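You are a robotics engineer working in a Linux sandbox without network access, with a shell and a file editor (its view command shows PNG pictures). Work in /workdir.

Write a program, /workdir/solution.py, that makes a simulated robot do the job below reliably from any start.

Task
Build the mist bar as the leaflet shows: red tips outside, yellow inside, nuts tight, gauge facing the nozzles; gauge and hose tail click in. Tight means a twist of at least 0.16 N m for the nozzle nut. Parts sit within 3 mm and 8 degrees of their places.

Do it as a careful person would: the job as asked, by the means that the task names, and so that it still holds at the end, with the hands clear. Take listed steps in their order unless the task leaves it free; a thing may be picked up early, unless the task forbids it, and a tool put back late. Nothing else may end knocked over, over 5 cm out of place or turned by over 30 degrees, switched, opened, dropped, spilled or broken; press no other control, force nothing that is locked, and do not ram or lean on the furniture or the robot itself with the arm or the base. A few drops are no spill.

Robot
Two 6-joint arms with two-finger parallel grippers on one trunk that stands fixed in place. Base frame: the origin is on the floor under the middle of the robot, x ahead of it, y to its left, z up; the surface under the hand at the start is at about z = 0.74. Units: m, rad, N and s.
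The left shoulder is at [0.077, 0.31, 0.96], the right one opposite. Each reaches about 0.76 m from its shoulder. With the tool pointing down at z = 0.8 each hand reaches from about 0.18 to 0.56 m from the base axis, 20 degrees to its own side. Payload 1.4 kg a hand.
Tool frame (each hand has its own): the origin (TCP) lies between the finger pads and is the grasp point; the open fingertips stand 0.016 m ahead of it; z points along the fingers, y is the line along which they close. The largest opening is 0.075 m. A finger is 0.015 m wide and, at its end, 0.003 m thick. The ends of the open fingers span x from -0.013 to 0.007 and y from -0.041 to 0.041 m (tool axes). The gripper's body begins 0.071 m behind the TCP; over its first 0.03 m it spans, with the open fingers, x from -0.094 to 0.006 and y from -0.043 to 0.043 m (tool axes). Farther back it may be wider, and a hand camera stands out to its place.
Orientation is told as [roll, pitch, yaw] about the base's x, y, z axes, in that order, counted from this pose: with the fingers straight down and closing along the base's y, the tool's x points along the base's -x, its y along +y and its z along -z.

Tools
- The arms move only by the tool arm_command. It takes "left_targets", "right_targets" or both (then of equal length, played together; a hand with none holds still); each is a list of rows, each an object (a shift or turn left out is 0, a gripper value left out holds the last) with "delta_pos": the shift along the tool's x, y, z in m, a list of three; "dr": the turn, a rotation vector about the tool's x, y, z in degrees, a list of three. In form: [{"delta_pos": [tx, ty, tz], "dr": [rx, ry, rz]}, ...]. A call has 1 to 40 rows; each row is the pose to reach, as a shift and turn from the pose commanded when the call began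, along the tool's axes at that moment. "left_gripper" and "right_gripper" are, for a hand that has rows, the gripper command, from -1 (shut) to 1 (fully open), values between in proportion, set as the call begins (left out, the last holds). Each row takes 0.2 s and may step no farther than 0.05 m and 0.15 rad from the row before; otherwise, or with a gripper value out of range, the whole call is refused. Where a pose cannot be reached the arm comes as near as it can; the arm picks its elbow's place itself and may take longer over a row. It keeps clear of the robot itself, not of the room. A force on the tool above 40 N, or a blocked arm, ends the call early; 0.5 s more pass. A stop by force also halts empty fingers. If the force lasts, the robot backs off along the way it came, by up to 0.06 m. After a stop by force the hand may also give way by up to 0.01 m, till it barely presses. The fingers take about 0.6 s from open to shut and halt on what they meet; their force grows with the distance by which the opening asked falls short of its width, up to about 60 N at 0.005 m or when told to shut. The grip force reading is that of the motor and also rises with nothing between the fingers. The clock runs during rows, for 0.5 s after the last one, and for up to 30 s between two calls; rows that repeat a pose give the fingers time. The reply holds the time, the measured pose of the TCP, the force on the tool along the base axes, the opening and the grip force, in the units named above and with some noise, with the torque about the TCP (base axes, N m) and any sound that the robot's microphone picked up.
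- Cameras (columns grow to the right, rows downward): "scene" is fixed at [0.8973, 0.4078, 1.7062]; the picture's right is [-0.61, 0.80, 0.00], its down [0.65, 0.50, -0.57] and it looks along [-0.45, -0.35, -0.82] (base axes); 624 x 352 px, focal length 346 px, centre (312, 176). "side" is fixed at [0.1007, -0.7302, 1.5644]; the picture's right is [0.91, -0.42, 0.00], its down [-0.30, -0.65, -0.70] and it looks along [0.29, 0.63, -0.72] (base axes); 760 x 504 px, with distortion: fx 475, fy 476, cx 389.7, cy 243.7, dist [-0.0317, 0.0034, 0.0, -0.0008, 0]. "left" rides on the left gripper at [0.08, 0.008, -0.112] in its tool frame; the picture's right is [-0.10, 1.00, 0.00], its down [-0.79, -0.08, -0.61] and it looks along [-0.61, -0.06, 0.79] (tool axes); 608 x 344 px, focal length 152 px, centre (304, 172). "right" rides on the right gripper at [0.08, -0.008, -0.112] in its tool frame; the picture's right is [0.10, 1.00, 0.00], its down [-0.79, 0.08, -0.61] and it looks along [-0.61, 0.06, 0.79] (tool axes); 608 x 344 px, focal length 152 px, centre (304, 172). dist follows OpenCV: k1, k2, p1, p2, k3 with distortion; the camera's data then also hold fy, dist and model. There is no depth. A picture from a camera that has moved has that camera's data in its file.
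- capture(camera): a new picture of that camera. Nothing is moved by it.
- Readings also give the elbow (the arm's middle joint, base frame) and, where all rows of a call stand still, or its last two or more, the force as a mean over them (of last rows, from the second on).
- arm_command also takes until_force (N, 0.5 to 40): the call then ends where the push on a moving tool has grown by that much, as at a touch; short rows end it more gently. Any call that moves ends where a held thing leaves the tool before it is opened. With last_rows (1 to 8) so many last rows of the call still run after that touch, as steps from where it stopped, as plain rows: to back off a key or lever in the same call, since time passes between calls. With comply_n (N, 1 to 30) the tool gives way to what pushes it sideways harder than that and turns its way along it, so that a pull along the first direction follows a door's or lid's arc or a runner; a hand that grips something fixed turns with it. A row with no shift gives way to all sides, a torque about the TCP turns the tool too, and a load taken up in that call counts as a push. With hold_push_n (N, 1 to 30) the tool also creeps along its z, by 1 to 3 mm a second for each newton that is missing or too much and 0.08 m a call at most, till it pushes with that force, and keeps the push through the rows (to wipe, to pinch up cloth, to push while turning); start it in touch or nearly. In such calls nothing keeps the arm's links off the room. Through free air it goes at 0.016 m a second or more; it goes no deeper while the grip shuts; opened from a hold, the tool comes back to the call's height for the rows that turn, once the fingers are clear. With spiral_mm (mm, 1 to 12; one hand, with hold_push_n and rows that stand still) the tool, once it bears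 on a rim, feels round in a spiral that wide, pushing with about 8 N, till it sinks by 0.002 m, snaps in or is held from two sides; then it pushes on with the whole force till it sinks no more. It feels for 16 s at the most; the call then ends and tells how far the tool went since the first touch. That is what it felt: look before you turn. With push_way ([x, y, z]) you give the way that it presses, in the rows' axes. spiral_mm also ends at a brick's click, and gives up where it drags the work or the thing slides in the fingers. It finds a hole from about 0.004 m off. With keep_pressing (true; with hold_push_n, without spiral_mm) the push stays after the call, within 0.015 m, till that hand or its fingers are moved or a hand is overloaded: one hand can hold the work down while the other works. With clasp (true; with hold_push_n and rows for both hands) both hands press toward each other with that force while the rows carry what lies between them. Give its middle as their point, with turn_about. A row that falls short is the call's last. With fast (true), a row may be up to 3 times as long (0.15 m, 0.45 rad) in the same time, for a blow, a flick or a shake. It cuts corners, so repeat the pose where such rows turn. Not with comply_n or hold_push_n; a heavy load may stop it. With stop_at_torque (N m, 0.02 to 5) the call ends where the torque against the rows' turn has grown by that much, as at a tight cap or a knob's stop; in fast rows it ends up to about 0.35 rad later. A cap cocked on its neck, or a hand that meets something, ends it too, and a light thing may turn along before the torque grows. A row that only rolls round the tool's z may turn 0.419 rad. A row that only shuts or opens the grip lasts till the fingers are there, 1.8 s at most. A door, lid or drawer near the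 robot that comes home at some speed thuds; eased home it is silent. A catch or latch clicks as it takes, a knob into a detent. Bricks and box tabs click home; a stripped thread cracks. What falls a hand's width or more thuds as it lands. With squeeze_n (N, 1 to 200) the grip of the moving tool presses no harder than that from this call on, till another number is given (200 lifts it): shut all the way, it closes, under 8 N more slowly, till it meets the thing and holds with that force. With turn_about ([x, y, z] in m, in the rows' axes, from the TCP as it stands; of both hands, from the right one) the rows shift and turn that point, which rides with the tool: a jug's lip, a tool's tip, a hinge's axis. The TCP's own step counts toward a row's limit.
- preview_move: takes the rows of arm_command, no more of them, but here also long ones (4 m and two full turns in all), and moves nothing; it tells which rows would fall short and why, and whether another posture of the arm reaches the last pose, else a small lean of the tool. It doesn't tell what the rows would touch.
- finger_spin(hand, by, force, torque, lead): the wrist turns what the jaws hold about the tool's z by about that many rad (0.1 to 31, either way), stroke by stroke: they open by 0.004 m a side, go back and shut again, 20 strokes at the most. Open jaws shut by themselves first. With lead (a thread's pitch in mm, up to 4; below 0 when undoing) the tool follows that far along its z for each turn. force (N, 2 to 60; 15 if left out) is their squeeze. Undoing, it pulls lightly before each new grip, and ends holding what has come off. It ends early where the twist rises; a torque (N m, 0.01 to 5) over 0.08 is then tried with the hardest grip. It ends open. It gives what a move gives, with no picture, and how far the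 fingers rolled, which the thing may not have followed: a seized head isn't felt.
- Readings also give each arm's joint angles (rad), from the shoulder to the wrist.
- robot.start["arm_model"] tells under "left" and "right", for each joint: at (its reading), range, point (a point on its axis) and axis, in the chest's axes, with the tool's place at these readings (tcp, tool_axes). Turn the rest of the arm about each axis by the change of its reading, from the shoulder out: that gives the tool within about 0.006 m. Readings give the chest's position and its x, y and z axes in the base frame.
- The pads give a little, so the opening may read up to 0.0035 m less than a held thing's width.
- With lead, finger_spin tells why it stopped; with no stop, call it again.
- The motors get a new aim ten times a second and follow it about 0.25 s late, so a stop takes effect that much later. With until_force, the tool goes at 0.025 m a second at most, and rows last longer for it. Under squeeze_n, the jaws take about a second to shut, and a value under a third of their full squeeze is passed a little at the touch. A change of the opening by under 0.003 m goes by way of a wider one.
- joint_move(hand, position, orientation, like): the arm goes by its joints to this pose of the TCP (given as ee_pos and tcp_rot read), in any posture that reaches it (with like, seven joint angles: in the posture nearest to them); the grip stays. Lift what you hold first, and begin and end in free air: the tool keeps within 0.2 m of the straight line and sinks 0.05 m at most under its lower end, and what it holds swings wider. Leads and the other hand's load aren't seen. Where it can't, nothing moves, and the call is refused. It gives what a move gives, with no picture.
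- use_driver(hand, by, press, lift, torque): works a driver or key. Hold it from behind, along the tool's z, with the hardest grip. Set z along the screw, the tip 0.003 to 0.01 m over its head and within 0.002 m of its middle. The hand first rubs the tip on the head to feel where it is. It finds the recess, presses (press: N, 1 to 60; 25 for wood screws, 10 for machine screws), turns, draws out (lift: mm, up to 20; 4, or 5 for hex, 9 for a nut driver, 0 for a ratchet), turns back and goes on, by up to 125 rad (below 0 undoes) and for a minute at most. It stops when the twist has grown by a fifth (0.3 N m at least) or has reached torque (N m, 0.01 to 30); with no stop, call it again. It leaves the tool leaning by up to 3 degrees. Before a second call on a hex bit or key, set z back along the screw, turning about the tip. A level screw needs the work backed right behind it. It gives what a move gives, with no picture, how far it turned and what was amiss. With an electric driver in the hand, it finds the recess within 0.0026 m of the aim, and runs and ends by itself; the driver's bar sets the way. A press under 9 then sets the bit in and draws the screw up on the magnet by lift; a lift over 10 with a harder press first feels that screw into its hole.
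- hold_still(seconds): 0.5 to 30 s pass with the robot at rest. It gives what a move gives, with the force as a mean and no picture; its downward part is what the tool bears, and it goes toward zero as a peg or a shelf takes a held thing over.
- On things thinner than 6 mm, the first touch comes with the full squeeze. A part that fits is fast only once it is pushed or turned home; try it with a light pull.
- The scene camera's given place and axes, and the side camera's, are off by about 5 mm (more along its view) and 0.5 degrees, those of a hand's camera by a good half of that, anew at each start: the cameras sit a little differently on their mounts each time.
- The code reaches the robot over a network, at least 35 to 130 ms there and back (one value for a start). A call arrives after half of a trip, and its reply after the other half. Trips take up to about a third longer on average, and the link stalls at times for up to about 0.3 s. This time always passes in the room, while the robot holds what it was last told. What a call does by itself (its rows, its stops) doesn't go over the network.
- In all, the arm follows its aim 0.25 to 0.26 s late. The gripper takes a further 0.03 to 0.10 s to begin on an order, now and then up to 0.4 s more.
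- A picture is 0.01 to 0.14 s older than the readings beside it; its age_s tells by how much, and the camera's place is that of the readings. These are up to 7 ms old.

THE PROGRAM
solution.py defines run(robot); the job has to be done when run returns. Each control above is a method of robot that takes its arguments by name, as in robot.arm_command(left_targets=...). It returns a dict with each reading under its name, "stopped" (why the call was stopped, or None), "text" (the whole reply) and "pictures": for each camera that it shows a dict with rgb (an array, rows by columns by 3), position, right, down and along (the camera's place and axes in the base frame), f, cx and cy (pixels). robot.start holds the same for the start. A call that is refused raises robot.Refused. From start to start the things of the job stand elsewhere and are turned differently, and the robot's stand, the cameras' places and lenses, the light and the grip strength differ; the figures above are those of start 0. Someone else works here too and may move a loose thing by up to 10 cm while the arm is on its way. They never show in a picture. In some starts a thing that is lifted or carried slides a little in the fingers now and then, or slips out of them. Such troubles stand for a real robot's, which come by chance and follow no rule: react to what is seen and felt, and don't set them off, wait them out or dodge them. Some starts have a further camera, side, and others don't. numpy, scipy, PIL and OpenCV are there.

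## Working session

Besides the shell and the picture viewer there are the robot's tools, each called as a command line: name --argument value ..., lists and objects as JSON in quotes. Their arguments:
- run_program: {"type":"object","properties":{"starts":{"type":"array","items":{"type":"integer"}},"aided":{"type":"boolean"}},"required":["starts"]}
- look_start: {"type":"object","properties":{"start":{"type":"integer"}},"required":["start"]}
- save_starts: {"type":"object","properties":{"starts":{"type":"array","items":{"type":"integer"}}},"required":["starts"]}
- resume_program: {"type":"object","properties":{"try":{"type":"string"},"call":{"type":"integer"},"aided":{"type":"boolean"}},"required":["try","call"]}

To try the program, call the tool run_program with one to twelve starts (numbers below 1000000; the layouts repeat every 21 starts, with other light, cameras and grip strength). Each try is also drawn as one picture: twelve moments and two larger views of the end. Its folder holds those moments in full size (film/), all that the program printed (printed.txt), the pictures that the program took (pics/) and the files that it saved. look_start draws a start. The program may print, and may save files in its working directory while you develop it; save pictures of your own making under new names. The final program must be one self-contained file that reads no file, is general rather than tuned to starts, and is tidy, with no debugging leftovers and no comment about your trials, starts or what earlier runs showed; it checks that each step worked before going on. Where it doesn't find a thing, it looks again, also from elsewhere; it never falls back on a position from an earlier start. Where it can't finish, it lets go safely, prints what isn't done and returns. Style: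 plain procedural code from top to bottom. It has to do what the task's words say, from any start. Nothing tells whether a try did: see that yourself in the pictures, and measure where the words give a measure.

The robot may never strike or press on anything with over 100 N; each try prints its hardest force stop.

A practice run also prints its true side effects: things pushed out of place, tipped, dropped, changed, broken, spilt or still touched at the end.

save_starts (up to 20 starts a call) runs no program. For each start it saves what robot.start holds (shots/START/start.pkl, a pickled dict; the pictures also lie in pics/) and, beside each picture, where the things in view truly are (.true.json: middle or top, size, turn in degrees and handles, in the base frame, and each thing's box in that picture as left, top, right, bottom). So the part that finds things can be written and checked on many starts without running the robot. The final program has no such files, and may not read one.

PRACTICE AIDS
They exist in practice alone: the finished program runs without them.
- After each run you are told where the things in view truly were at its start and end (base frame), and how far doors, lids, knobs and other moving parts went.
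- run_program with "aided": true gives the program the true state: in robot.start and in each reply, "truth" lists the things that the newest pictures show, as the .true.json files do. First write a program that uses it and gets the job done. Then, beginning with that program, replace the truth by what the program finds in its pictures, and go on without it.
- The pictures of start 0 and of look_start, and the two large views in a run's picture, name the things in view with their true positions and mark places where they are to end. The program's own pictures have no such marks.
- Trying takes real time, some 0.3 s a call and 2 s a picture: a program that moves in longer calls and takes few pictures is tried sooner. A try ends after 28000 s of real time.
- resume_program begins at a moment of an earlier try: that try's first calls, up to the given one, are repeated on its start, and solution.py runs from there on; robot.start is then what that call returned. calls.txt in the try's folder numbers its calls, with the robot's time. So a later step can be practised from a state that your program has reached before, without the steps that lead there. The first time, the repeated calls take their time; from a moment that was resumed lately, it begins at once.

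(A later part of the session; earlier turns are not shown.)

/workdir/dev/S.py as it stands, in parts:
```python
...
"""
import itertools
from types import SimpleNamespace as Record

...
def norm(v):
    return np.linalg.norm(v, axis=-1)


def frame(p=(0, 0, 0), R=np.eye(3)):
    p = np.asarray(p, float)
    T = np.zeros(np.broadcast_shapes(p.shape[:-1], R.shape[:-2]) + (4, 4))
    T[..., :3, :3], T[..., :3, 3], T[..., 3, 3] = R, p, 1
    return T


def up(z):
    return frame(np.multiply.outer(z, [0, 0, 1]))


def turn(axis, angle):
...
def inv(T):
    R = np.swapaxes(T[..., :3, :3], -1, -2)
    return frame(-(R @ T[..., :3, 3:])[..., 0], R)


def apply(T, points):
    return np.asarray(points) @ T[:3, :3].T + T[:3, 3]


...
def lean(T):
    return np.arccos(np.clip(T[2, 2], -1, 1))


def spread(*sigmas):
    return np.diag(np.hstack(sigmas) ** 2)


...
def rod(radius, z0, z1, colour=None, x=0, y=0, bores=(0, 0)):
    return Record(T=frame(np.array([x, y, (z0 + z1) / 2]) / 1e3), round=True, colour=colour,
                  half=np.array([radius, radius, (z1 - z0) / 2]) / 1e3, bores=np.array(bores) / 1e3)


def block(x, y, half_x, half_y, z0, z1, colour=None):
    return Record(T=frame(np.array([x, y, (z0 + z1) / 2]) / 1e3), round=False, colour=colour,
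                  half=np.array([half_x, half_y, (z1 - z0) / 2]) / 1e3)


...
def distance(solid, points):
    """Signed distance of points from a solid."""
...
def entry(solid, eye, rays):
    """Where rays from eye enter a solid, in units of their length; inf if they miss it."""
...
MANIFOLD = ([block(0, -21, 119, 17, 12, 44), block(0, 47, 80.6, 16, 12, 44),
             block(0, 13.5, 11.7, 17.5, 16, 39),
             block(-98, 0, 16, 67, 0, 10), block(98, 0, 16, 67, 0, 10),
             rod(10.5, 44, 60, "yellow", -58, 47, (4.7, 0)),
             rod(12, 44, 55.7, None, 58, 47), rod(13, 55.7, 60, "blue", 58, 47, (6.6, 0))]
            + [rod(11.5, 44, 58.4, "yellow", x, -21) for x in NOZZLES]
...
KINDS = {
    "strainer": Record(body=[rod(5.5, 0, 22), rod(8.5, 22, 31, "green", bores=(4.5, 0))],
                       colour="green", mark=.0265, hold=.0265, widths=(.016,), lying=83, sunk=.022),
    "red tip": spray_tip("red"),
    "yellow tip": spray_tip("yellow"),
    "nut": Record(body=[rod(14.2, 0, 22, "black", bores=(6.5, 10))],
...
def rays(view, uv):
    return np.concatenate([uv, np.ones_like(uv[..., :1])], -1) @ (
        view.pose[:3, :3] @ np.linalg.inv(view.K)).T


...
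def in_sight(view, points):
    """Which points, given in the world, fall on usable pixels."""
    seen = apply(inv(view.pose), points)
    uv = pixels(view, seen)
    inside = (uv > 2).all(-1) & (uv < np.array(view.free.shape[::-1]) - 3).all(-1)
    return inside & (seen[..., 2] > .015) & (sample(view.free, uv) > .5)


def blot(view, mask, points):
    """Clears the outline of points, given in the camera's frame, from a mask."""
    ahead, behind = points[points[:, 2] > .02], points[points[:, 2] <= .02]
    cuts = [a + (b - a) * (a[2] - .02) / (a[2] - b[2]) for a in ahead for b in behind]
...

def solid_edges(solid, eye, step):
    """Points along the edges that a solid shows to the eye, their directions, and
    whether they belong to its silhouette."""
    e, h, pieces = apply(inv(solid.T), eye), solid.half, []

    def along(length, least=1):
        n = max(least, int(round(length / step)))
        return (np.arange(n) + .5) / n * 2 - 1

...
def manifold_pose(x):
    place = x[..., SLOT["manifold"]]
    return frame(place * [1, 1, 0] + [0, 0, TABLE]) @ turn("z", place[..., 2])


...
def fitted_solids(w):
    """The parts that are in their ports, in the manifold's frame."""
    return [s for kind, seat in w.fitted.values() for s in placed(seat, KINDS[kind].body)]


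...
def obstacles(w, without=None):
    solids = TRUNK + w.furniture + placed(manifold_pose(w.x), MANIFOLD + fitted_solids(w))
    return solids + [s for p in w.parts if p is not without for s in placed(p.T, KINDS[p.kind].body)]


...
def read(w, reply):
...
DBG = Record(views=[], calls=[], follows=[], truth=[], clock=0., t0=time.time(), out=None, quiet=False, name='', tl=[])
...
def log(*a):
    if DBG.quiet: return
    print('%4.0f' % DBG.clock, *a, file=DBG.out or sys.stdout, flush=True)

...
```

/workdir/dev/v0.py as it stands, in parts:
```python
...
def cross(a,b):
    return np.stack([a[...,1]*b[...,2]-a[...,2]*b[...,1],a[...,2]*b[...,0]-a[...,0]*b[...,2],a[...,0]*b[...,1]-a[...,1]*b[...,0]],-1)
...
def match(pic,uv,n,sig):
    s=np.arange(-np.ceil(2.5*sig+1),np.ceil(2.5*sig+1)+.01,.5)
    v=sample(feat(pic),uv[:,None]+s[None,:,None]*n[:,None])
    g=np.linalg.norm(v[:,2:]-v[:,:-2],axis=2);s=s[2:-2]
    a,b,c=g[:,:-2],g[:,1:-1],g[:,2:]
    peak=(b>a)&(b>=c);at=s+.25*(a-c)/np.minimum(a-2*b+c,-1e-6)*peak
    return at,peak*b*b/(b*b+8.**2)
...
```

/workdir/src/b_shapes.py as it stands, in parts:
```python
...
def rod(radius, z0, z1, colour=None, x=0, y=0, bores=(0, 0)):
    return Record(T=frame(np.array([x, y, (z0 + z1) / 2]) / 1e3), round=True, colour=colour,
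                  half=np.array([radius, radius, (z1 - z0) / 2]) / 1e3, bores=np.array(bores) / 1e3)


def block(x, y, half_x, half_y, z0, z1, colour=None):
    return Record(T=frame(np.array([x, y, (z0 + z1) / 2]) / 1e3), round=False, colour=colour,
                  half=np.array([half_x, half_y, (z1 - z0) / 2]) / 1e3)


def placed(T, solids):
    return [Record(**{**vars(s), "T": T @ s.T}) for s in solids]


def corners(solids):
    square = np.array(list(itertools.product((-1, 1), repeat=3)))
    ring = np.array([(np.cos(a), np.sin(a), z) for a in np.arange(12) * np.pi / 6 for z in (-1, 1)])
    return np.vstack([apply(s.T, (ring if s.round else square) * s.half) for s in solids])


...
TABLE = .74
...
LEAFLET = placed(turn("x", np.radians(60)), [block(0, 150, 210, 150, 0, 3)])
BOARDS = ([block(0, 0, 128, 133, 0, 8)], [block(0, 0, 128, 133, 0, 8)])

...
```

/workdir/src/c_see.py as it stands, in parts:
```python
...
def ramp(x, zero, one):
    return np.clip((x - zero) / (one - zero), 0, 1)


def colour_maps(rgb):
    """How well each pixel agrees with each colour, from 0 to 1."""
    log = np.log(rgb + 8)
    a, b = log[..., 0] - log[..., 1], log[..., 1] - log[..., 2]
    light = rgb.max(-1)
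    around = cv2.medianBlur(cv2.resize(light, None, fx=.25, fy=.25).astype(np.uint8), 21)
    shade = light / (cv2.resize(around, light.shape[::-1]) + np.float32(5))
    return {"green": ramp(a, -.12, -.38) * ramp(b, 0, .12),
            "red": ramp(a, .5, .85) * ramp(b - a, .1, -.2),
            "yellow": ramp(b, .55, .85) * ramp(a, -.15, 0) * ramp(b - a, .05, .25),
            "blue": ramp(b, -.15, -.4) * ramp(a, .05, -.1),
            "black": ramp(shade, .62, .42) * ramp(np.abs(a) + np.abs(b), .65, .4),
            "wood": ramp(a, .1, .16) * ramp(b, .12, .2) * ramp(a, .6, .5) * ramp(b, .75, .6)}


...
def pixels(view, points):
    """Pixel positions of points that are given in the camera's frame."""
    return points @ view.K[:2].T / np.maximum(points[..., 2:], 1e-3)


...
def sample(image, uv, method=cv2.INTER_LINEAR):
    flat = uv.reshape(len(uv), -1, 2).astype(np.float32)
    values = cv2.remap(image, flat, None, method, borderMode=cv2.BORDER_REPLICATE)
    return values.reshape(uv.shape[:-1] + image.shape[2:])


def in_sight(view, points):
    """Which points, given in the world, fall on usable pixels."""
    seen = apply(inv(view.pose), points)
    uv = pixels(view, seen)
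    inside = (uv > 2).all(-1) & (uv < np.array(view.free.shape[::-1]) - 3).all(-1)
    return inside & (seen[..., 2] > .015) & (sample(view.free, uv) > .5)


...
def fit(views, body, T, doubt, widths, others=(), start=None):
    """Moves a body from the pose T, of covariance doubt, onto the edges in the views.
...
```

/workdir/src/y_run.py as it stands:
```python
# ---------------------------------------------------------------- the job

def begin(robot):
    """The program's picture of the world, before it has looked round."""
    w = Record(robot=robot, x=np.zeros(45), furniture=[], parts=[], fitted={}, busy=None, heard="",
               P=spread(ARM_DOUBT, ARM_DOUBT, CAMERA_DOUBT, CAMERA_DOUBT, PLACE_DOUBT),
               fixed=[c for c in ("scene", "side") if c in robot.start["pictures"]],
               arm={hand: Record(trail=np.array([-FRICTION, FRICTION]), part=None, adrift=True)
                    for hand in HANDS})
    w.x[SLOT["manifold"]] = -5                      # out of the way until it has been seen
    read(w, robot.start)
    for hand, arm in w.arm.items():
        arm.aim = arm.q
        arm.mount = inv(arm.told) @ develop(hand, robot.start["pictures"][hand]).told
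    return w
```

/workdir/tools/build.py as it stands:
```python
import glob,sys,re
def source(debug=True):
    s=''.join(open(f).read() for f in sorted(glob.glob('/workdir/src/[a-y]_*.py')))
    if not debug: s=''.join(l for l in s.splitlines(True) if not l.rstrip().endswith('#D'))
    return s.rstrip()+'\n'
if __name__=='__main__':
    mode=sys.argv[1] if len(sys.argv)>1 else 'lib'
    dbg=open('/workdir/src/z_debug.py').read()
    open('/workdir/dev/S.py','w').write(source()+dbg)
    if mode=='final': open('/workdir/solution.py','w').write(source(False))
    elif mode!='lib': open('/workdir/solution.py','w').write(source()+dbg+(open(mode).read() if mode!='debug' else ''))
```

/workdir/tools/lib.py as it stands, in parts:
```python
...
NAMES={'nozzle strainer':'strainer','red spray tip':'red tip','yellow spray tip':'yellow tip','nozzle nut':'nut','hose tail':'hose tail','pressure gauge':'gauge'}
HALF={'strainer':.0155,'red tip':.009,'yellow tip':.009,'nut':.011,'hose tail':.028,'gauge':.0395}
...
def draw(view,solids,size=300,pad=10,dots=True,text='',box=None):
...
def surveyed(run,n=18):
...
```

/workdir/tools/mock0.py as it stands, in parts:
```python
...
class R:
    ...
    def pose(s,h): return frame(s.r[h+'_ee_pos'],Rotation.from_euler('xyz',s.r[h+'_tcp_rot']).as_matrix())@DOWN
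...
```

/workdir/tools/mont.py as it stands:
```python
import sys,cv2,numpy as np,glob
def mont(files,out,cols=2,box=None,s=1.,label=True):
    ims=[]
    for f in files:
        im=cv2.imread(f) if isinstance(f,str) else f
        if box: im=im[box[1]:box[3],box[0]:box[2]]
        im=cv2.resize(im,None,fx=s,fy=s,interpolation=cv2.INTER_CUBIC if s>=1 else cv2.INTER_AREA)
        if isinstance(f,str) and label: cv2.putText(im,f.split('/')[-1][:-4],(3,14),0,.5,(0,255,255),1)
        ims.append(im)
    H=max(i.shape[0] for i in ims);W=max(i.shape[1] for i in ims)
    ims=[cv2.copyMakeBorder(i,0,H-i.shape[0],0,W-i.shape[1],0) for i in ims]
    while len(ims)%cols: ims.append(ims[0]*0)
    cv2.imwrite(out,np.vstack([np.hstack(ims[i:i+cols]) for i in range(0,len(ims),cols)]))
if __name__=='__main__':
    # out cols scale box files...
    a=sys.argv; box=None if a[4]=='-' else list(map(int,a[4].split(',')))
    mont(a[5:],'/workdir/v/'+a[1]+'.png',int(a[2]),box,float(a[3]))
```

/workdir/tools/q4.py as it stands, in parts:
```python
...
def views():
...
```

```bash
cd /workdir; rm -f v/a.png; python - <<'E'
import re
def sub(f,a,b):
    s=open(f).read();assert a in s,a;open(f,'w').write(s.replace(a,b))
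sub('src/b_shapes.py','BOARDS = ([block(0, 0, 128, 133, 0, 8)], [block(0, 0, 128, 133, 0, 8)])','''BOARD = [block(0, 0, 128, 133, 0, 8)]
HOLDERS = ([rod(11.5, 8, 18, None, 0, 30, (6.5, 0))],
           [rod(9.5, 8, 21, None, 0, 85, (5, 0))]
           + [rod(11, 8, 18, None, x, -85, (6, 0)) for x in (-90, -30, 30, 90)]
           + [rod(9.5, 8, 12, None, x, -7, (4.5, 0)) for x in (-90, -30, 30, 90)])''')
sub('src/c_see.py','''    light = rgb.max(-1)
''','''    wood = (a + b > .33) & (np.abs(a - .23) < .14) & (np.abs(b - .3) < .14)
    if wood.mean() > .05:                           # the table top gives the white balance
        a, b = a - np.median(a[wood]) + .23, b - np.median(b[wood]) + .3
    light = rgb.max(-1)
''')
sub('src/c_see.py','"wood": ramp(a, .1, .16) * ramp(b, .12, .2) * ramp(a, .6, .5) * ramp(b, .75, .6)','"wood": ramp(a + b, .32, .42) * ramp(a, .5, .4) * ramp(b, .6, .5)')
E
cat > tools/sub.py <<'E'
import glob
def sub(a,b,n=1):
    F=[f for f in glob.glob('/workdir/src/*.py') if a in open(f).read()]
    assert len(F)==1 and open(F[0]).read().count(a)==n,(F,a)
    s=open(F[0]).read();open(F[0],'w').write(s.replace(a,b))
def redef(text):
    """replace top-level functions by name"""
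    import re
    for body in re.split(r'\n(?=def )','\n'+text.strip('\n'))[1:]:
        name=re.match(r'def (\w+)',body)[1];pat=re.compile(r'^def %s\(.*?(?=\n\n\n\S|\n*\Z)'%name,re.S|re.M)
        F=[f for f in glob.glob('/workdir/src/*.py') if pat.search(open(f).read())];assert len(F)==1,(name,F)
        s=open(F[0]).read();open(F[0],'w').write(pat.sub(lambda m:body.rstrip('\n'),s,1))
E
cat > src/f_survey.py <<'E'
# ---------------------------------------------------------------- finding things

CELL = .004
GRID = np.stack(np.meshgrid(np.arange(.1, 1, CELL), np.arange(-.85, .85, CELL), [TABLE]), -1)[:, :, 0]
ON_TABLE = spread(.008, .008, .001, .003, .003, .04)


def from_above(views, colours, height):
    """For each colour, the share of the views that show it at a height over each cell."""
    points, total, votes = GRID + [0, 0, height], 200., dict.fromkeys(colours, 0.)
    for view in views:
        seen = apply(inv(view.pose), points)
        uv, weight = pixels(view, seen), in_sight(view, points) * view.K[0, 0] / norm(seen)
        total = total + weight
        for colour in colours:
            votes[colour] = votes[colour] + weight * sample(view.maps[colour], uv)
    return {colour: (vote / total).astype(np.float32) for colour, vote in votes.items()}


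def peaks(score, apart, least):
    """Cells of a map that are the best within a distance, the best first."""
    score, found = score.copy(), []
    while score.max() > least and len(found) < 12:
        found.append(np.unravel_index(score.argmax(), score.shape))
        score[norm(GRID - GRID[found[-1]]) < apart] = least
    return found


def footprints(wood, patches, yaws, least):
    """Poses at which patches (weight, x0, x1, y0, y1) of bare and covered table fit best."""
    span = np.arange(-70, 71) * CELL
    across, along = np.meshgrid(span, span)
    scores = []
    for yaw in yaws:
        x, y = across * np.cos(yaw) + along * np.sin(yaw), along * np.cos(yaw) - across * np.sin(yaw)
        masks = [(x > x0) & (x < x1) & (y > y0) & (y < y1) for _, x0, x1, y0, y1 in patches]
        kernel = sum(patch[0] * mask / mask.sum() for patch, mask in zip(patches, masks))
        scores.append(cv2.filter2D(wood, -1, kernel, borderType=cv2.BORDER_CONSTANT))
    best = np.argmax(scores, 0)
    return [frame(GRID[cell]) @ turn("z", yaws[best[cell]])
            for cell in peaks(np.max(scores, 0), .08, least)]


def find_furniture(w, views):
    """Finds the table's outline, the two boards with their holders, and the leaflet."""
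    wood = from_above(views, ["wood"], .004)["wood"]
    _, labels, stats, _ = cv2.connectedComponentsWithStats((wood > .7).astype(np.uint8))
    bare = labels == 1 + stats[1:, cv2.CC_STAT_AREA].argmax()
    w.table = cv2.convexHull(GRID[bare][:, :2].astype(np.float32))
    w.furniture, w.boards = [], []
    inner, outer = .13, .15
    patches = [(-1, -inner, inner, -inner, inner)]
    for a, b in ((inner, outer), (-outer, -inner)):
        patches += [(.25, a, b, -inner, inner), (.25, -inner, inner, a, b)]
    boards = [fit(views, BOARD, T, ON_TABLE, (3, 2, 1.2))
              for T in footprints(wood, patches, np.radians(np.arange(0, 90, 3)), .3)[:5]]
    log("boards", [(b.T[:2, 3], round(b.score, 2)) for b in boards])  #D
    for board in sorted(boards, key=lambda b: -b.score):
        if board.score > .35 and all(norm((board.T - b.T)[:2, 3]) > .2 for b in w.boards):
            options = [(fit(views, BOARD + rings, board.T @ turn("z", k * np.pi / 2), ON_TABLE / 9, (1,)),
                        rings) for k in range(4) for rings in HOLDERS]
            board, rings = max(options, key=lambda o: (o[0].score - .2) * o[0].count)
            w.boards += placed(board.T, BOARD)
            w.furniture += placed(board.T, BOARD + rings)
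    patches = [(1, -.21, .21, -.02, 0), (-1.6, -.21, .21, 0, .03),
               (.3, -.23, -.21, 0, .02), (.3, .21, .23, 0, .02)]
    leaflets = [fit(views, LEAFLET, T, 2 * ON_TABLE, (5, 3, 2, 1.2))
                for T in footprints(wood, patches, np.radians(np.arange(-160, -20, 2.5)), .5)[:6]]
    log("leaflet", [(b.T[:2, 3], round(b.score, 2)) for b in leaflets])  #D
    if leaflets:
        w.furniture += placed(max(leaflets, key=lambda f: f.score).T, LEAFLET)


E
cat > tools/q8.py <<'E'
from lib import *
ims=[]
for f in sorted(glob.glob('runs/011_*')):
    w,V,T=surveyed(f[5:]);t0=time.time();print(f);find_furniture(w,V);print(round(time.time()-t0,1),[(t['name'][6:12],t['c'][:2]) for t in T if t['size'][0]>.25])
    im=cv2.cvtColor((from_above(V,['wood'],.004)['wood']*255).astype(np.uint8),cv2.COLOR_GRAY2BGR)
    px=lambda P:((P[...,:2]-GRID[0,0,:2])/CELL).round().astype(np.int32)
    for s in w.furniture: cv2.polylines(im,[cv2.convexHull(px(corners([s])))],True,(0,0,255))
    cv2.polylines(im,[px(w.table)],True,(0,255,0));ims.append(im[::-1])
    if f[-1] in '8':
        extra=[draw(v,w.furniture[-1:],225) for v in (V[0],V[1],V[15])]
mont(ims+[np.vstack([cv2.copyMakeBorder(e,0,0,0,225-e.shape[1],0) for e in extra[k:k+2]])[:425] for k in(0,2)],'v/a.png',7)
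E
python tools/build.py; python tools/q8.py | sed 's/array//g; s/np.float64//g; s/[][(),]//g'
```

```text
runs/011_start0
   0 boards  0.5099 -0.289  0.56 0.5132 0.2952 0.58  0.8376 -0.0768 0.41 0.5903 0.2909 0.37  0.5551 -0.0034 0.24
   0 leaflet 0.7171 0.0241 0.78 0.3843 0.2579 0.27  0.7084 -0.0469 0.44 0.7282 0.1042 0.45 0.3853 0.3371 0.22  0.3835 -0.2634 0.28
4.4 'fittin'  0.5124 -0.2887 'parts ' 0.5162 0.2912
runs/011_start10
   0 boards  0.5579 -0.2448 0.63 0.5622 0.3394 0.62 0.6103 0.0436 0.25  0.6395 -0.2473 0.27 0.6318 0.3386 0.32
   0 leaflet 0.7966 0.0007 0.8  0.8081 -0.0722 0.47 0.7854 0.0818 0.47 0.4334 0.3341 0.27  0.4336 -0.2114 0.28 0.4328 0.4152 0.31
3.5 'parts ' 0.5647 0.3335 'fittin'  0.5613 -0.2495
runs/011_start12
   0 boards  0.5752 -0.3097 0.64 0.548  0.2411 0.66  0.5033 -0.3171 0.29  0.6693 -0.3152 0.27 0.6221 0.2398 0.33
   0 leaflet 0.4208 0.1609 0.31  0.7354 -0.0401 0.83 0.4223 0.2377 0.3 0.4462 0.0823 0.24  0.4513 -0.3942 0.3  0.4523 -0.2627 0.32
3.2 'fittin'  0.5813 -0.315  'parts ' 0.5483 0.2347
runs/011_start14
   0 boards 0.5705 0.2836 0.63  0.576  -0.3116 0.79  0.6533 -0.3144 0.38  0.6091 -0.0107 0.23  0.4836 -0.3121 0.41
   0 leaflet  0.7867 -0.0171 0.76 0.4406 0.3558 0.3  0.4481 -0.27   0.32  0.8118 -0.1027 0.43 0.444  0.2059 0.28 0.7698 0.0608 0.43
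3.9 'fittin'  0.5759 -0.3123 'parts ' 0.5713 0.2767
runs/011_start16
   0 boards 0.5016 0.1895 0.53  0.5155 -0.3925 0.63 0.5768 0.1852 0.22  0.8494 -0.2336 0.41  0.563  -0.1047 0.21
   0 leaflet  0.738  -0.1259 0.78  0.388  -0.4195 0.28  0.3896 -0.3452 0.28 0.3741 0.1214 0.26  0.7521 -0.052  0.42 0.3741 0.2114 0.26
3.6 'fittin'  0.517  -0.3872 'parts ' 0.505  0.1849
runs/011_start17
   0 boards 0.493  0.0892 0.54  0.5263 -0.4965 0.59  0.4536 -0.5    0.38 0.5744 0.088  0.28  0.8196 -0.1209 0.41
   0 leaflet  0.6912 -0.2158 0.7 0.3642 0.1424 0.26  0.6921 -0.3002 0.43  0.6933 -0.1463 0.41  0.3986 -0.5338 0.27  0.3975 -0.4512 0.3
3.3 'fittin'  0.5248 -0.4912 'parts ' 0.4992 0.0841
runs/011_start2
   0 boards  0.5141 -0.287  0.56 0.4841 0.2933 0.56  0.6013 -0.29   0.25  0.8624 -0.0468 0.47 0.8454 0.1186 0.43
   0 leaflet 0.7281 0.0229 0.77 0.7206 0.1009 0.38  0.7367 -0.0518 0.4  0.3875 -0.3135 0.22 0.3519 0.3402 0.27  0.3835 -0.2284 0.23
3.5 'parts ' 0.4871 0.2867 'fittin'  0.5199 -0.291 
runs/011_start20
   0 boards  0.5517 -0.176  0.74 0.5582 0.4358 0.63 0.6461 0.4348 0.29 0.5071 0.1421 0.22  0.8881 -0.0001 0.43
   0 leaflet 0.783  0.1163 0.69  0.4283 -0.1094 0.31 0.7967 0.1889 0.36 0.4288 0.4105 0.27 0.7643 0.0368 0.41 0.4287 0.4945 0.26
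3.5 'parts ' 0.5628 0.4311 'fittin'  0.5511 -0.1749
runs/011_start3
   0 boards 0.5068 0.3934 0.65  0.534  -0.1842 0.75 0.5752 0.0938 0.25  0.4534 -0.1815 0.35 0.8648 0.0125 0.44
   0 leaflet 0.7413 0.0955 0.74 0.38   0.3309 0.27  0.403  -0.2185 0.26 0.742  0.0202 0.38 0.7456 0.1712 0.39 0.3802 0.4164 0.28
3.5 'parts ' 0.5121 0.3875 'fittin'  0.5309 -0.1848
runs/011_start5
   0 boards  0.5068 -0.2221 0.58 0.5056 0.3906 0.62  0.593  -0.2142 0.25 0.8389 0.1932 0.46  0.5129 -0.3054 0.31
   0 leaflet 0.7301 0.0907 0.78 0.3783 0.3347 0.29  0.3769 -0.1834 0.25 0.3774 0.4067 0.3 0.7464 0.0154 0.41 0.7171 0.169  0.48
4.3 'parts ' 0.506  0.3846 'fittin'  0.512  -0.2244
runs/011_start8
   0 boards 0.7084 0.2777 0.65  0.2817 -0.1676 0.49 0.5015 0.0374 0.19  0.7831 -0.1373 0.42  0.3442 -0.2311 0.26
   0 leaflet  0.6262 -0.1424 0.55  0.6641 -0.0885 0.36 0.5645 0.3172 0.28 0.6299 0.3831 0.27  0.5801 -0.2174 0.34  0.7088 -0.0131 0.32
4.4 'fittin'  0.274  -0.1739 'parts ' 0.6959 0.2652 'ar lea'  0.696  -0.1968
runs/011_start9
   0 boards 0.3805 0.0726 0.48  0.4064 -0.5248 0.6  0.7513 -0.1454 0.39 0.4625 0.0709 0.19  0.3898 -0.225  0.21
   0 leaflet  0.6376 -0.2472 0.76  0.6554 -0.3301 0.45 0.2546 0.0083 0.26  0.6268 -0.177  0.42 0.2544 0.1084 0.18  0.6674 -0.391  0.38
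4.5 'fittin'  0.4024 -0.5218 'parts ' 0.3849 0.0691 'ar lea'  0.7307 -0.2299
```

View /workdir/v/a.png

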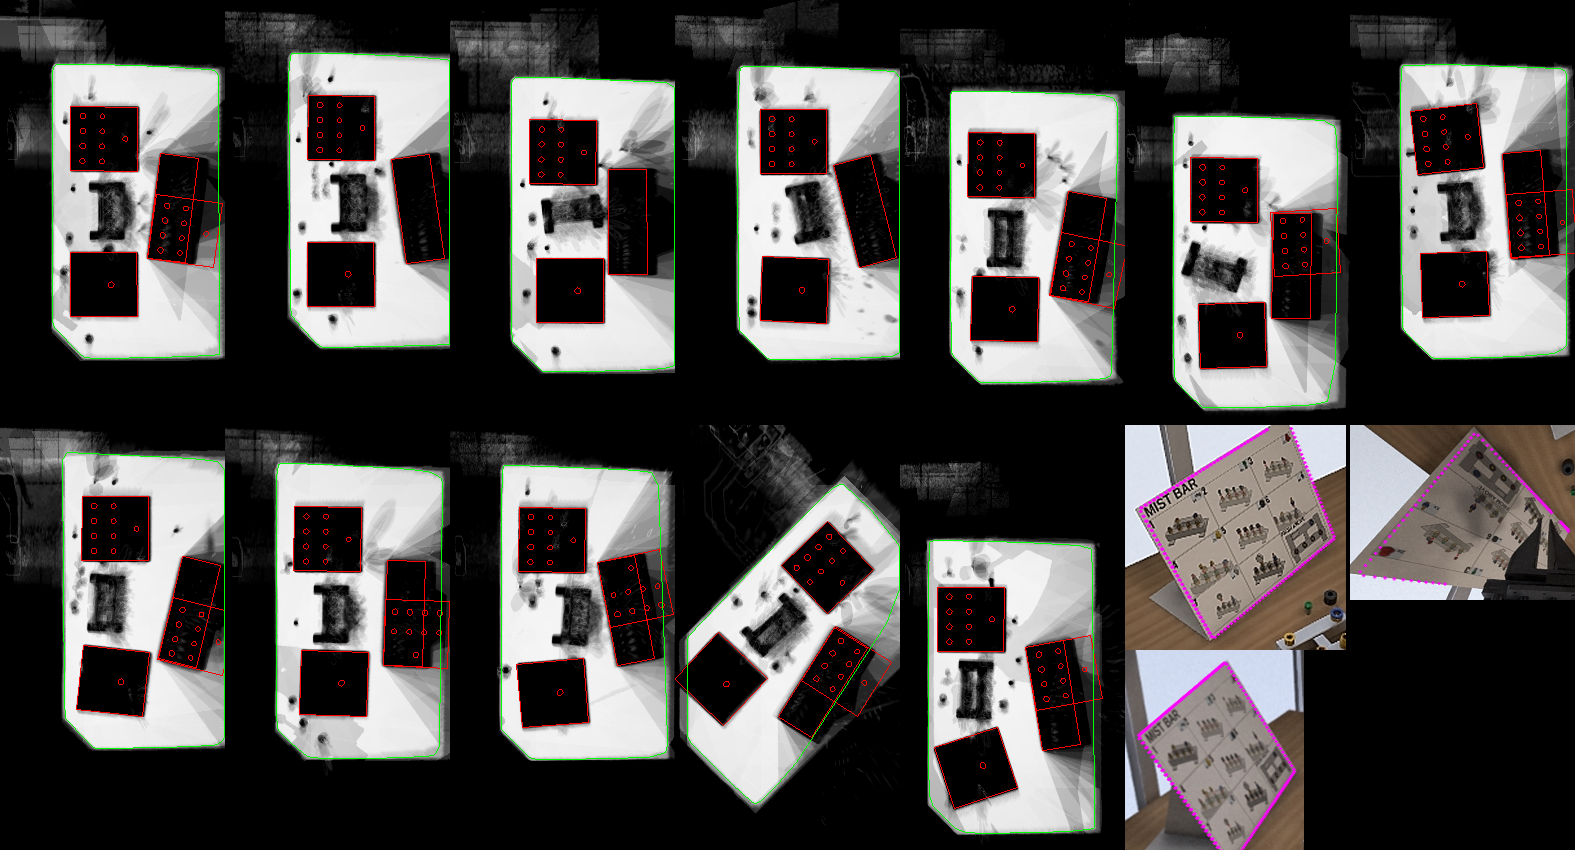

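```bash
cd /workdir; rm -f v/a.png; python - <<'E'
import sys; sys.path.insert(0,'tools')
from sub import *
redef('''
def find_furniture(w, views):
    """Finds the table's outline, the leaflet, and the two boards with their holders."""
    wood = from_above(views, ["wood"], .004)["wood"]
    _, labels, stats, _ = cv2.connectedComponentsWithStats((wood > .6).astype(np.uint8))
    bare = labels == 1 + stats[1:, cv2.CC_STAT_AREA].argmax()
    w.table = cv2.convexHull(GRID[bare][:, :2].astype(np.float32))

    patches = [(1, -.21, .21, -.02, 0), (-1.6, -.21, .21, 0, .03),
               (.3, -.23, -.21, 0, .02), (.3, .21, .23, 0, .02)]
    leaflets = [fit(views, LEAFLET, T, 2 * ON_TABLE, (5, 3, 2, 1.2))
                for T in footprints(wood, patches, np.radians(np.arange(-160, -20, 2.5)), .4)[:6]]
    w.leaflet = placed(max(leaflets, key=lambda f: f.score).T, LEAFLET) if leaflets else []

    w.furniture, w.boards = list(w.leaflet), []
    patches = [(-1, -.13, .13, -.13, .13)]
    for a, b in ((.13, .15), (-.15, -.13)):
        patches += [(.25, a, b, -.13, .13), (.25, -.13, .13, a, b)]
    boards = [fit(views, BOARD, T, ON_TABLE, (3, 2, 1.2))
              for T in footprints(wood, patches, np.radians(np.arange(0, 90, 3)), .3)[:5]]
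    for board in sorted(boards, key=lambda b: -b.score):
        middle = board.T[:3, 3]
        if (board.score > .35 and all(distance(s, middle) > .09 for s in w.boards)
                and all(distance(s, middle + [0, 0, .17]) > .1 for s in w.leaflet)):
            options = [(fit(views, BOARD + rings, T, ON_TABLE / 9, (1,)), rings)
                       for T in board.T @ turn("z", np.arange(4) * np.pi / 2) for rings in HOLDERS]
            board, rings = max(options, key=lambda o: (o[0].score - .2) * o[0].count)
            w.boards += placed(board.T, BOARD)
            w.furniture += placed(board.T, BOARD + rings)
    log("furniture", len(w.leaflet), len(w.boards), len(w.furniture))  #D
''')
sub('''    return inside & (seen[..., 2] > .015) & (sample(view.free, uv) > .5)''','''    return inside & (seen[..., 2] > .015) & (sample(view.free, uv) > .5)


def within(view, mask):
    """The same view with other usable pixels."""
    return Record(**{**vars(view), "free": mask})''')
E
cat >> src/f_survey.py <<'E'
def surface(w, point):
    on_board = any(distance(s, np.array([*point[:2], TABLE + .004])) < 0 for s in w.boards)
    return TABLE + .008 * on_board


def resting(w, kind, point, yaw, tipped=0):
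    """Pose of a part, tipped by so many degrees, that rests with its mark over a point."""
    T = turn("z", yaw) @ turn("x", np.radians(tipped)) @ up(-KINDS[kind].mark)
    return frame([*point[:2], surface(w, point) - corners(placed(T, KINDS[kind].body))[:, 2].min()]) @ T


def mark(part):
    return apply(part.T, [0, 0, KINDS[part.kind].mark])


def window(view, point, radius):
    """Pixels of a round patch about a point, and their distance from it in radii."""
    seen = apply(inv(view.pose), point)
    u = np.cross(seen, [0, 1, 0])
    axes = np.array([u, np.cross(seen, u)])
    steps = np.stack(np.meshgrid(*[np.linspace(-1, 1, 41)] * 2), -1).reshape(-1, 2)
    steps = steps[norm(steps) <= 1]
    patch = seen + radius * steps @ (axes / norm(axes)[:, None])
    usable = in_sight(view, apply(view.pose, patch))
    return pixels(view, patch)[usable], norm(steps)[usable]


def colour_middle(views, colour, point):
    """Triangulates the middle of the patch of a colour that lies near a point."""
    for radius in (.026, .02, .02):
        A, b = np.eye(3) * .02, point * .02
        for view in views:
            uv, off = window(view, point, radius)
            weight = sample(view.maps[colour], uv) * (1 - off ** 4) if len(uv) else off
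            if weight.sum() > 20:
                d = rays(view, weight @ uv / weight.sum())
                across = np.eye(3) - np.outer(d, d) / (d @ d)
                A, b = A + across, b + across @ view.pose[:3, 3]
        point = np.linalg.solve(A, b)
    return point


def overlap(views, kind, T, others):
    """How well the colour that a part would show at T matches the views, from 0 to 1."""
    spec, shares = KINDS[kind], []
    solids = placed(T, spec.body)
    for view in views:
        uv, _ = window(view, apply(T, [0, 0, spec.mark]), .024 if kind == "nut" else .02)
        if len(uv):
            depth = np.array([entry(s, view.pose[:3, 3], rays(view, uv)) for s in solids + others])
            first = np.where(np.isfinite(depth.min(0)), depth.argmin(0), -1)
            due = np.isin(first, [i for i, s in enumerate(solids) if s.colour == spec.colour])
            shown = sample(view.maps[spec.colour], uv)
            shares.append((2 * shown[due].sum(), due.sum() + shown[due | (first < 0)].sum()))
    both, either = np.sum(shares + [(0, 30)], 0)
    return both / either


def screens(w, views, point, without=None):
    """The solids that may hide something at a point from the views."""
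    sight = np.vstack([np.linspace(point, view.pose[:3, 3], 30) for view in views])
    return [s for s in obstacles(w, without) if distance(s, sight).min() < .025]


def locate(w, kind, views, point, without=None):
    """Finds how a part near a point stands, leans or lies."""
    spec, others = KINDS[kind], screens(w, views, point, without)
    point, yaws = colour_middle(views, spec.colour, point), np.arange(12) * np.pi / 6
    ways = [(yaw, 0, .02, 0) for yaw in yaws[:6 if kind == "gauge" else 1]]
    ways += [(yaw, spec.lying, .06, .04) for yaw in yaws]
    if kind != "gauge":
        ways += [(0, 180, .02, .06)] + [(yaw, 40, .3, .07) for yaw in yaws[::2]]
    results = []
    for yaw, tipped, wobble, unlikely in ways:
        T = resting(w, kind, point, yaw, tipped)
        to_part = np.kron(np.eye(2), T[:3, :3].T)
        doubt = to_part @ spread(.005, .005, .005, wobble, wobble, .25) @ to_part.T
        start = up(point[2] - apply(T, [0, 0, spec.mark])[2]) @ T
        found = fit(views, spec.body, T, doubt, (3, 1.8, 1), others, start)
        found.kind, found.overlap = kind, overlap(views, kind, found.T, others)
        found.afloat = corners(placed(found.T, spec.body))[:, 2].min() - surface(w, point)
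        found.merit = found.score + found.overlap - unlikely - min(.2, 1500 * found.afloat ** 2)
        results.append(found)
    return max(results, key=lambda found: found.merit)


def find_parts(w, views, wanted):
    """Finds the loose parts; wanted lists the kind of each."""
    manifold, masked = placed(manifold_pose(w.x), MANIFOLD + fitted_solids(w)), []
    for view in views:
        free = np.ones_like(view.free)
        for solid in w.leaflet + [s for s in manifold if s.round]:
            blot(view, free, apply(inv(view.pose), corners([solid])))
        masked.append(within(view, view.free * cv2.erode(free, np.ones((3, 3)))))
    colours, heights = {KINDS[kind].colour for kind in wanted}, np.arange(.008, .06, .009)
    layers, found, w.parts = [from_above(masked, colours, h) for h in heights], [], []
    for colour in colours:
        blur = 2 if colour == "black" else 1
        votes = np.array([cv2.GaussianBlur(layer[colour], (0, 0), blur) for layer in layers])
        table = cv2.fillConvexPoly(0 * votes[0], ((w.table - GRID[0, 0, :2]) / CELL).astype(np.int32), 1)
        for cell in peaks(votes.max(0) * table, .02, .12):
            point = GRID[cell] + [0, 0, heights[votes.argmax(0)[cell]]]
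            seen = [(view, apply(inv(view.pose), [point])) for view in masked if in_sight(view, [point])]
            seen.sort(key=lambda s: -s[0].K[0, 0] / norm(s[1][0])
                      * (.2 + sample(s[0].maps[colour], pixels(*s))[0]))
            found += [locate(w, kind, [view for view, _ in seen[:4]], point) for kind in set(wanted)
                      if KINDS[kind].colour == colour and len(seen) > 1]
    DBG.found = found  #D
    for part in sorted(found, key=lambda p: -p.merit - (p.kind == "hose tail")):
        taken = manifold + [s for p in w.parts for s in placed(p.T, KINDS[p.kind].body)]
        if (part.merit > .6 and sum(p.kind == part.kind for p in w.parts) < wanted.count(part.kind)
                and min(distance(s, mark(part)) for s in taken) > .003
                and all(kind != part.kind or norm(mark(part) - p) > .012 for kind, p in w.mirages)):
            w.parts.append(part)


E
sed -i 's/furniture=\[\], parts=\[\], fitted={}, busy=None, heard="",/furniture=[], parts=[], mirages=[], fitted={},\n               busy=None, heard="",/' src/y_run.py
cat > tools/q9.py <<'E'
from lib import *
WANT=['strainer']*4+['red tip']*2+['yellow tip']*2+['nut']*4+['hose tail','gauge']
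def job(f):
    DBG.quiet=True
    w,V,T=surveyed(f[5:]);V=[v for v in V if v.camera!='side'];find_furniture(w,V);t0=time.time();find_parts(w,V,WANT);o=[f[9:],round(time.time()-t0),len(w.furniture)]
    for t in T:
        if t['name'] in NAMES:
            k=NAMES[t['name']];P=[p for p in w.parts if p.kind==k and norm(apply(p.T,[0,0,HALF[k]])-t['c'])<.025]
            if not P: o.append(f"MISS {k} {t['centre']}");continue
            p=P[0];tl=np.degrees(lean(p.T));o.append('%s%.1f'%(k[0],p.merit)+(' TILT%d/%d'%(tl,t['tilt']) if abs(tl-t['tilt'])>15 else ''))
    o.append('| false '+' '.join('%s%.1f'%(p.kind[0],p.merit) for p in DBG.found if p.merit>.55 and not any(p is q for q in w.parts)))
    return ' '.join(map(str,o))
if __name__=='__main__':
    import multiprocessing as mp
    for o in mp.Pool(2).imap(job,sorted(glob.glob(f'runs/{sys.argv[1]}_*'))): print(o)
E
python tools/build.py; OMP_NUM_THREADS=1 OPENBLAS_NUM_THREADS=1 python tools/q9.py 011
```

```text
multiprocessing.pool.RemoteTraceback: 
"""
Traceback (most recent call last):
  File "/workdir/tools/q9.py", line 5, in job
    w,V,T=surveyed(f[5:]);V=[v for v in V if v.camera!='side'];find_furniture(w,V);t0=time.time();find_parts(w,V,WANT);o=[f[9:],round(time.time()-t0),len(w.furniture)]
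                                                                                                  ~~~~~~~~~~^^^^^^^^^^
  File "/workdir/dev/S.py", line 934, in find_parts
    found += [locate(w, kind, [view for view, _ in seen[:4]], point) for kind in set(wanted)
              ~~~~~~^^^^^^^^^^^^^^^^^^^^^^^^^^^^^^^^^^^^^^^^^^^^^^^^
  File "/workdir/dev/S.py", line 907, in locate
    found = fit(views, spec.body, T, doubt, (3, 1.8, 1), others, start)
  File "/workdir/dev/S.py", line 378, in fit
    p, uv, normal, colour = outline(view, placed(T, body), list(others))
                            ~~~~~~~^^^^^^^^^^^^^^^^^^^^^^^^^^^^^^^^^^^^^
  File "/workdir/dev/S.py", line 341, in outline
    p, d, rim = solid_edges(solid, eye, max(step, solid.half.max() / 30))
                ~~~~~~~~~~~^^^^^^^^^^^^^^^^^^^^^^^^^^^^^^^^^^^^^^^^^^^^^^
  File "/workdir/dev/S.py", line 330, in solid_edges
    return (apply(solid.T, np.vstack([p for p, _, _ in pieces])),
                           ~~~~~~~~~^^^^^^^^^^^^^^^^^^^^^^^^^^^
ValueError: need at least one array to concatenate
"""

The above exception was the direct cause of the following exception:

Traceback (most recent call last):
  File "/workdir/tools/q9.py", line 15, in <module>
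    for o in mp.Pool(2).imap(job,sorted(glob.glob(f'runs/{sys.argv[1]}_*'))): print(o)
             ~~~~~~~~~~~~~~~^^^^^^^^^^^^^^^^^^^^^^^^^^^^^^^^^^^^^^^^^^^^^^^^
ValueError: need at least one array to concatenate
```

```bash
cd /workdir; wc -l src/*; python - <<'E'
import sys; sys.path.insert(0,'tools')
from sub import *
sub('import itertools\n','import functools\nimport itertools\n')
sub('bores=np.array(bores) / 1e3)','bores=bores)')
sub('half=np.array([half_x, half_y, (z1 - z0) / 2]) / 1e3)','half=np.array([half_x, half_y, (z1 - z0) / 2]) / 1e3, bores=None)')
redef('''
def entry(solids, eye, rays):
    """Where rays from eye enter each solid, in units of their length; inf where they miss."""
    T, h = np.array([s.T for s in solids]), np.array([s.half for s in solids])[..., None] - 2e-4
    R = np.swapaxes(T[:, :3, :3], 1, 2)
    o, d = R @ (eye - T[:, :3, 3])[..., None], R @ rays.T + 1e-12
    a, b = (-h - o) / d, (h - o) / d
    near, far = np.minimum(a, b).max(1), np.maximum(a, b).min(1)
    A, B, C = ((u * v)[:, :2].sum(1) for u, v in ((d, d), (d, o), (o, o)))
    radius = np.array([[s.half[0] - 2e-4 if s.round else 9] for s in solids])
    root = np.sqrt(np.maximum(B * B - A * (C - radius ** 2), 0))
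    near, far = np.maximum(near, (-B - root) / A), np.minimum(far, (root - B) / A)
    return np.where(far > np.maximum(near, 0), near, np.inf)

def solid_edges(half, bores, step):
    """Samples of a solid's edges: place, direction, and the normals of the two faces there."""
    rows, axes = [], np.eye(3)
    if bores is None:
        for i, sj, sk in itertools.product(range(3), (-1, 1), (-1, 1)):
            u, v = sj * axes[i - 1], sk * axes[i - 2]
            rows += [((u + v + s * axes[i]) * half, axes[i], u, v) for s in evenly(1.4 * half[i] / step)]
    for end, bore in zip((axes[2], -axes[2]), bores or ()):
        for radius in (half[0], bore / 1e3) if bore else half[:1]:
            for a in evenly(max(10, 2 * np.pi * radius / step)) * np.pi:
                out = np.array([np.cos(a), np.sin(a), 0])
                rows.append((radius * out + end * half, np.cross(end, out), end,
                             out if radius == half[0] else end))
    return np.array(rows)

def outline(view, solids, others):
    """Visible edge points of solids: places, pixels, outward normals and inner colours."""
    eye, to_camera, rows = view.pose[:3, 3], inv(view.pose), []
    for solid in solids:
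        middle, R, h = solid.T[:3, 3], solid.T[:3, :3], solid.half
        pixel = (middle - eye) @ view.pose[:3, 2] / view.K[0, 0]
        step = round(max(min(2 * pixel, .008), .0016, h.max() / 30), 3)
        edges, e = solid_edges(tuple(h), solid.bores, step), (eye - middle) @ R
        faces = (((e - edges[:, :1]) * edges[:, 2:]).sum(2) > 0).sum(1)
        p, d, rim = edges[faces > 0, 0], edges[faces > 0, 1], faces[faces > 0] == 1
        if solid.round:
            aside = np.arccos(h[0] / max(np.hypot(e[0], e[1]), h[0]))
            limbs = [(h[0] * np.cos(a), h[0] * np.sin(a), h[2] * s) for s in evenly(2 * h[2] / step)
                     for a in np.arctan2(e[1], e[0]) + np.array([-aside, aside])]
            p, d = np.vstack([p, limbs]), np.vstack([d, [(0, 0, 1)] * len(limbs)])
            rim = np.append(rim, [True] * len(limbs))
        rows.append((p @ R.T + middle, d @ R.T, p @ R.T, np.where(rim, solid.colour or "", "")))
    p, d, out, colour = (np.concatenate(column) for column in zip(*rows))
    keep = in_sight(view, p) & (entry(solids + others, eye, p - eye) > 1).all(0)
    uv, ahead, outer = pixels(view, apply(to_camera, np.stack([p, p + 1e-4 * d, p + .01 * out])))
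    normal = (ahead - uv)[:, ::-1] * [1, -1]
    normal *= (np.sign(((outer - uv) * normal).sum(1) + 1e-15) / (norm(normal) + 1e-12))[:, None]
    return p[keep], uv[keep], normal[keep], colour[keep]
''')
sub('def solid_edges(','''def evenly(count):
    n = max(1, round(count))
    return (np.arange(n) + .5) / n * 2 - 1


@functools.cache
def solid_edges(''')
sub('np.array([entry(s, view.pose[:3, 3], rays(view, uv)) for s in solids + others])','entry(solids + others, view.pose[:3, 3], rays(view, uv))')
E
export OMP_NUM_THREADS=1 OPENBLAS_NUM_THREADS=1; sed -i '1i import os; os.environ["OPENBLAS_NUM_THREADS"]="1"' tools/lib.py; echo 'cv2.setNumThreads(1)' >> tools/lib.py; python tools/build.py; python tools/q9.py 011 2>&1 | tail -20
```

```text
  135 src/a_base.py
   83 src/b_shapes.py
  181 src/c_see.py
  134 src/d_calib.py
  221 src/e_move.py
  190 src/f_survey.py
   18 src/y_run.py
   44 src/z_debug.py
 1006 total
start0 26 13 s1.5 r0.9 s1.4 y1.3 s1.4 y1.6 s1.6 r1.5 n1.6 n1.4 n1.7 n1.6 g1.3 h1.5 | false s1.4 s1.5 s1.6 s1.5 s1.5 s1.6 n1.6 n1.6 n1.1 n1.6 n1.4 h1.5 h1.2 h1.2 h1.3 h1.5 h1.3 r1.5 r1.5 r1.4 r1.5 r1.4 r0.9 g0.9 y1.5 g0.8 g1.2 y0.8 g1.0 g1.0 y1.4 g0.7 y1.0 g1.2 y0.9 y0.9 g1.3 y0.9 g1.2 y0.9
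start10 31 13 s1.6 r1.4 s1.6 y1.5 s1.6 y1.0 s1.5 r1.5 n1.5 n1.4 n1.5 n1.5 g1.4 h1.4 | false s1.5 s1.6 s1.6 s1.6 s1.6 s1.5 s1.3 s1.6 n1.5 n1.1 n0.9 n1.2 n1.4 n1.5 n0.9 n1.5 h1.4 h1.4 h1.3 h1.4 h1.3 h1.3 h1.3 r1.5 r1.5 r1.4 r1.3 r1.5 r1.5 r1.5 g0.8 g0.6 g0.9 y1.4 y0.9 g1.3 y0.8 g1.4 y0.7 g1.3 y0.8 g1.4 y0.7 g1.3 y0.7 g0.9 y1.4 g0.9 y1.4
start12 29 13 s1.6 r1.5 s1.5 y1.7 s1.7 y1.2 s1.6 r1.6 n1.5 n1.8 n1.5 n1.6 g1.4 h1.4 | false s1.6 s1.5 s1.5 s1.5 s1.5 s1.6 s1.4 s1.6 n1.0 n1.5 n1.7 n1.8 n1.2 n1.5 n0.9 n1.5 h1.3 h1.4 h1.4 h1.4 h1.4 r1.5 r1.4 r1.5 r1.6 r1.4 r1.4 r1.5 g1.0 y1.6 g1.4 y1.1 g0.8 y1.1 y0.6 g1.0 g1.3 y0.9 g1.1 y1.6 g1.3 y1.0 g1.3 y0.9 g1.1 y1.6
start14 26 13 s1.6 r1.5 s1.6 y1.5 s1.6 y1.4 s1.6 r1.4 n1.5 n1.6 n1.4 n1.5 g1.2 h1.4 | false s1.6 s1.6 s1.4 s1.6 s1.5 s1.5 s1.5 s1.6 n1.6 n1.5 n1.5 h1.3 h1.3 h1.2 h1.4 h1.4 h1.2 h1.2 h1.4 h1.2 h1.3 h1.4 r1.3 r1.4 r1.3 r1.3 g0.9 g0.9 y0.8 g0.9 y1.4 g0.9 y1.4 g1.2 y0.6 g1.0 y0.6 g1.2 y0.7 g0.9 y1.3
start16 29 13 s1.4 r1.4 s1.6 y1.2 s1.6 y1.6 s1.4 r1.3 n1.7 n1.5 n1.5 n1.6 g1.2 h1.4 | false s1.5 s1.5 s1.5 s1.2 s1.2 s1.5 s1.1 s1.4 n1.6 n1.6 n1.5 n1.6 n1.4 n1.4 n1.6 n1.0 h1.3 h1.2 h1.2 h1.3 h0.7 h1.3 r1.3 r1.3 r1.3 r1.3 r1.3 g0.9 y1.6 g0.7 y1.0 y0.8 g1.0 y1.5 g1.0 y1.5 g0.8 y1.2 g1.0 g0.7 g1.2 y0.7 g0.8 y1.6
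start17 27 13 s1.5 r1.5 s1.6 y1.6 s1.2 y1.5 s1.5 MISS red tip [0.625, 0.176, 0.757] n1.6 n1.4 n1.6 n1.7 g0.9 h1.3 | false s1.5 s1.2 s1.5 s1.5 s1.4 s1.5 s1.5 s1.4 n1.4 n1.3 n1.6 n1.6 n1.4 n1.6 n1.7 n0.9 h1.1 h1.1 h1.1 h1.1 h1.3 r1.3 r1.2 r1.5 r1.0 r1.1 g1.0 g0.9 y1.4 g1.0 g1.0 y1.6 g1.0 y1.5 y0.6 g1.0 y1.4 g1.0 y1.4 g0.9 y1.4
start2 27 13 s1.6 r1.6 s1.7 y1.4 s1.7 y1.7 s1.6 r1.4 n1.7 n1.5 n1.7 n1.7 g1.2 h1.4 | false s1.7 s1.7 s1.6 s1.5 s1.5 s1.6 s1.5 s1.5 n1.0 n1.6 n1.0 n1.1 n1.6 n1.6 n0.9 n1.7 h1.4 h1.3 h1.2 h1.3 h1.3 h1.3 h1.3 h1.3 h1.3 r1.5 r1.3 r1.6 r1.5 r1.4 r1.3 g1.0 g0.8 y0.7 g0.9 y1.6 g0.9 y1.6 g0.9 y1.6 g0.9 y1.6
start20 27 13 s1.6 r1.5 s1.5 y1.2 s1.5 y1.0 s1.5 r1.4 n1.6 n1.3 n1.7 n1.6 g1.3 h1.4 | false s1.5 s1.4 s1.2 s1.4 s1.5 s1.1 s1.4 s1.3 n1.0 n0.9 n0.9 n1.0 n0.8 n0.9 n1.7 n1.5 h1.2 h1.1 h1.1 h1.4 h1.3 h1.3 h1.2 h1.2 h1.3 h1.2 r1.4 r1.4 r1.5 r1.2 r1.2 r1.4 g0.7 y1.2 g0.8 g1.2 y0.9 g0.7 y0.8 g0.7 y1.2 g0.7 y1.0 g1.1 y0.7
start3 23 13 s1.4 r1.6 s1.6 y1.5 TILT0/103 s1.4 y1.2 s1.5 r1.1 n1.7 n1.7 n1.5 n1.5 g1.1 h1.4 | false s1.4 s1.5 s1.4 s1.1 s1.5 s1.4 s0.8 s1.2 n1.7 n1.0 n0.9 n1.1 n0.7 n0.9 n1.7 n1.5 h1.3 h1.2 h1.3 h1.4 h1.4 h1.2 h1.4 r1.6 r1.5 g0.9 g0.8 y0.7 g0.9 y1.4 g0.9 y1.2 g0.9 y1.4
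start5 25 13 s1.5 r1.3 s1.5 y1.2 s1.5 y1.2 s1.5 r1.5 n1.6 n1.6 n1.5 n1.5 g1.4 h1.4 | false s1.2 s0.9 s1.4 s1.5 s1.5 s1.5 s1.5 s1.4 n1.0 n1.6 n1.1 n1.5 n1.1 n1.4 n1.6 n1.0 h1.4 h1.4 h1.4 h1.4 h1.4 h1.4 r1.5 r1.5 r1.1 r1.3 r1.2 r1.3 r1.4 g0.9 g0.8 y1.0 g0.6 y0.7 g0.6 y0.8 g1.4 y0.9 g0.7 y0.9 g1.4 y0.7 g0.6
start8 30 13 s1.3 r1.0 s1.5 y1.0 s1.4 y1.5 s1.4 r1.2 n1.3 n1.5 n1.3 n1.6 g1.0 h1.4 | false s1.1 s1.4 s1.0 s1.1 s1.5 s1.2 s1.0 s1.3 n1.3 n1.3 n0.8 n0.8 n0.9 n0.8 n1.6 h1.3 h1.1 h1.2 h1.1 h1.3 h1.1 h0.8 h1.3 h0.8 r0.8 r0.7 g0.9 y0.9 g1.0 g1.0 y1.0 g1.0 y0.9 g0.9 g0.8 y0.8 g0.6 g1.1 y0.9 g0.9 y0.8 g1.0 y0.8
start9 25 13 s1.6 r1.3 s1.5 y1.5 s1.5 y1.5 s1.6 r1.4 n1.6 n1.5 n1.6 n1.5 g1.2 h1.4 | false s1.3 s1.4 s1.4 s1.4 s1.4 s1.4 s1.4 s1.4 n1.5 n1.5 n0.9 n0.7 n1.5 n1.6 h1.4 h1.3 h1.3 h1.4 h1.3 h1.3 h1.3 h0.6 r1.3 r1.4 r1.3 r1.4 g1.0 g0.9 g1.0 y1.5 g1.2 y0.8 g1.0 y1.5 g1.2 y0.8 y0.8 g0.9 y1.5 y0.8 g0.8 y1.3 g1.2 y0.8
```

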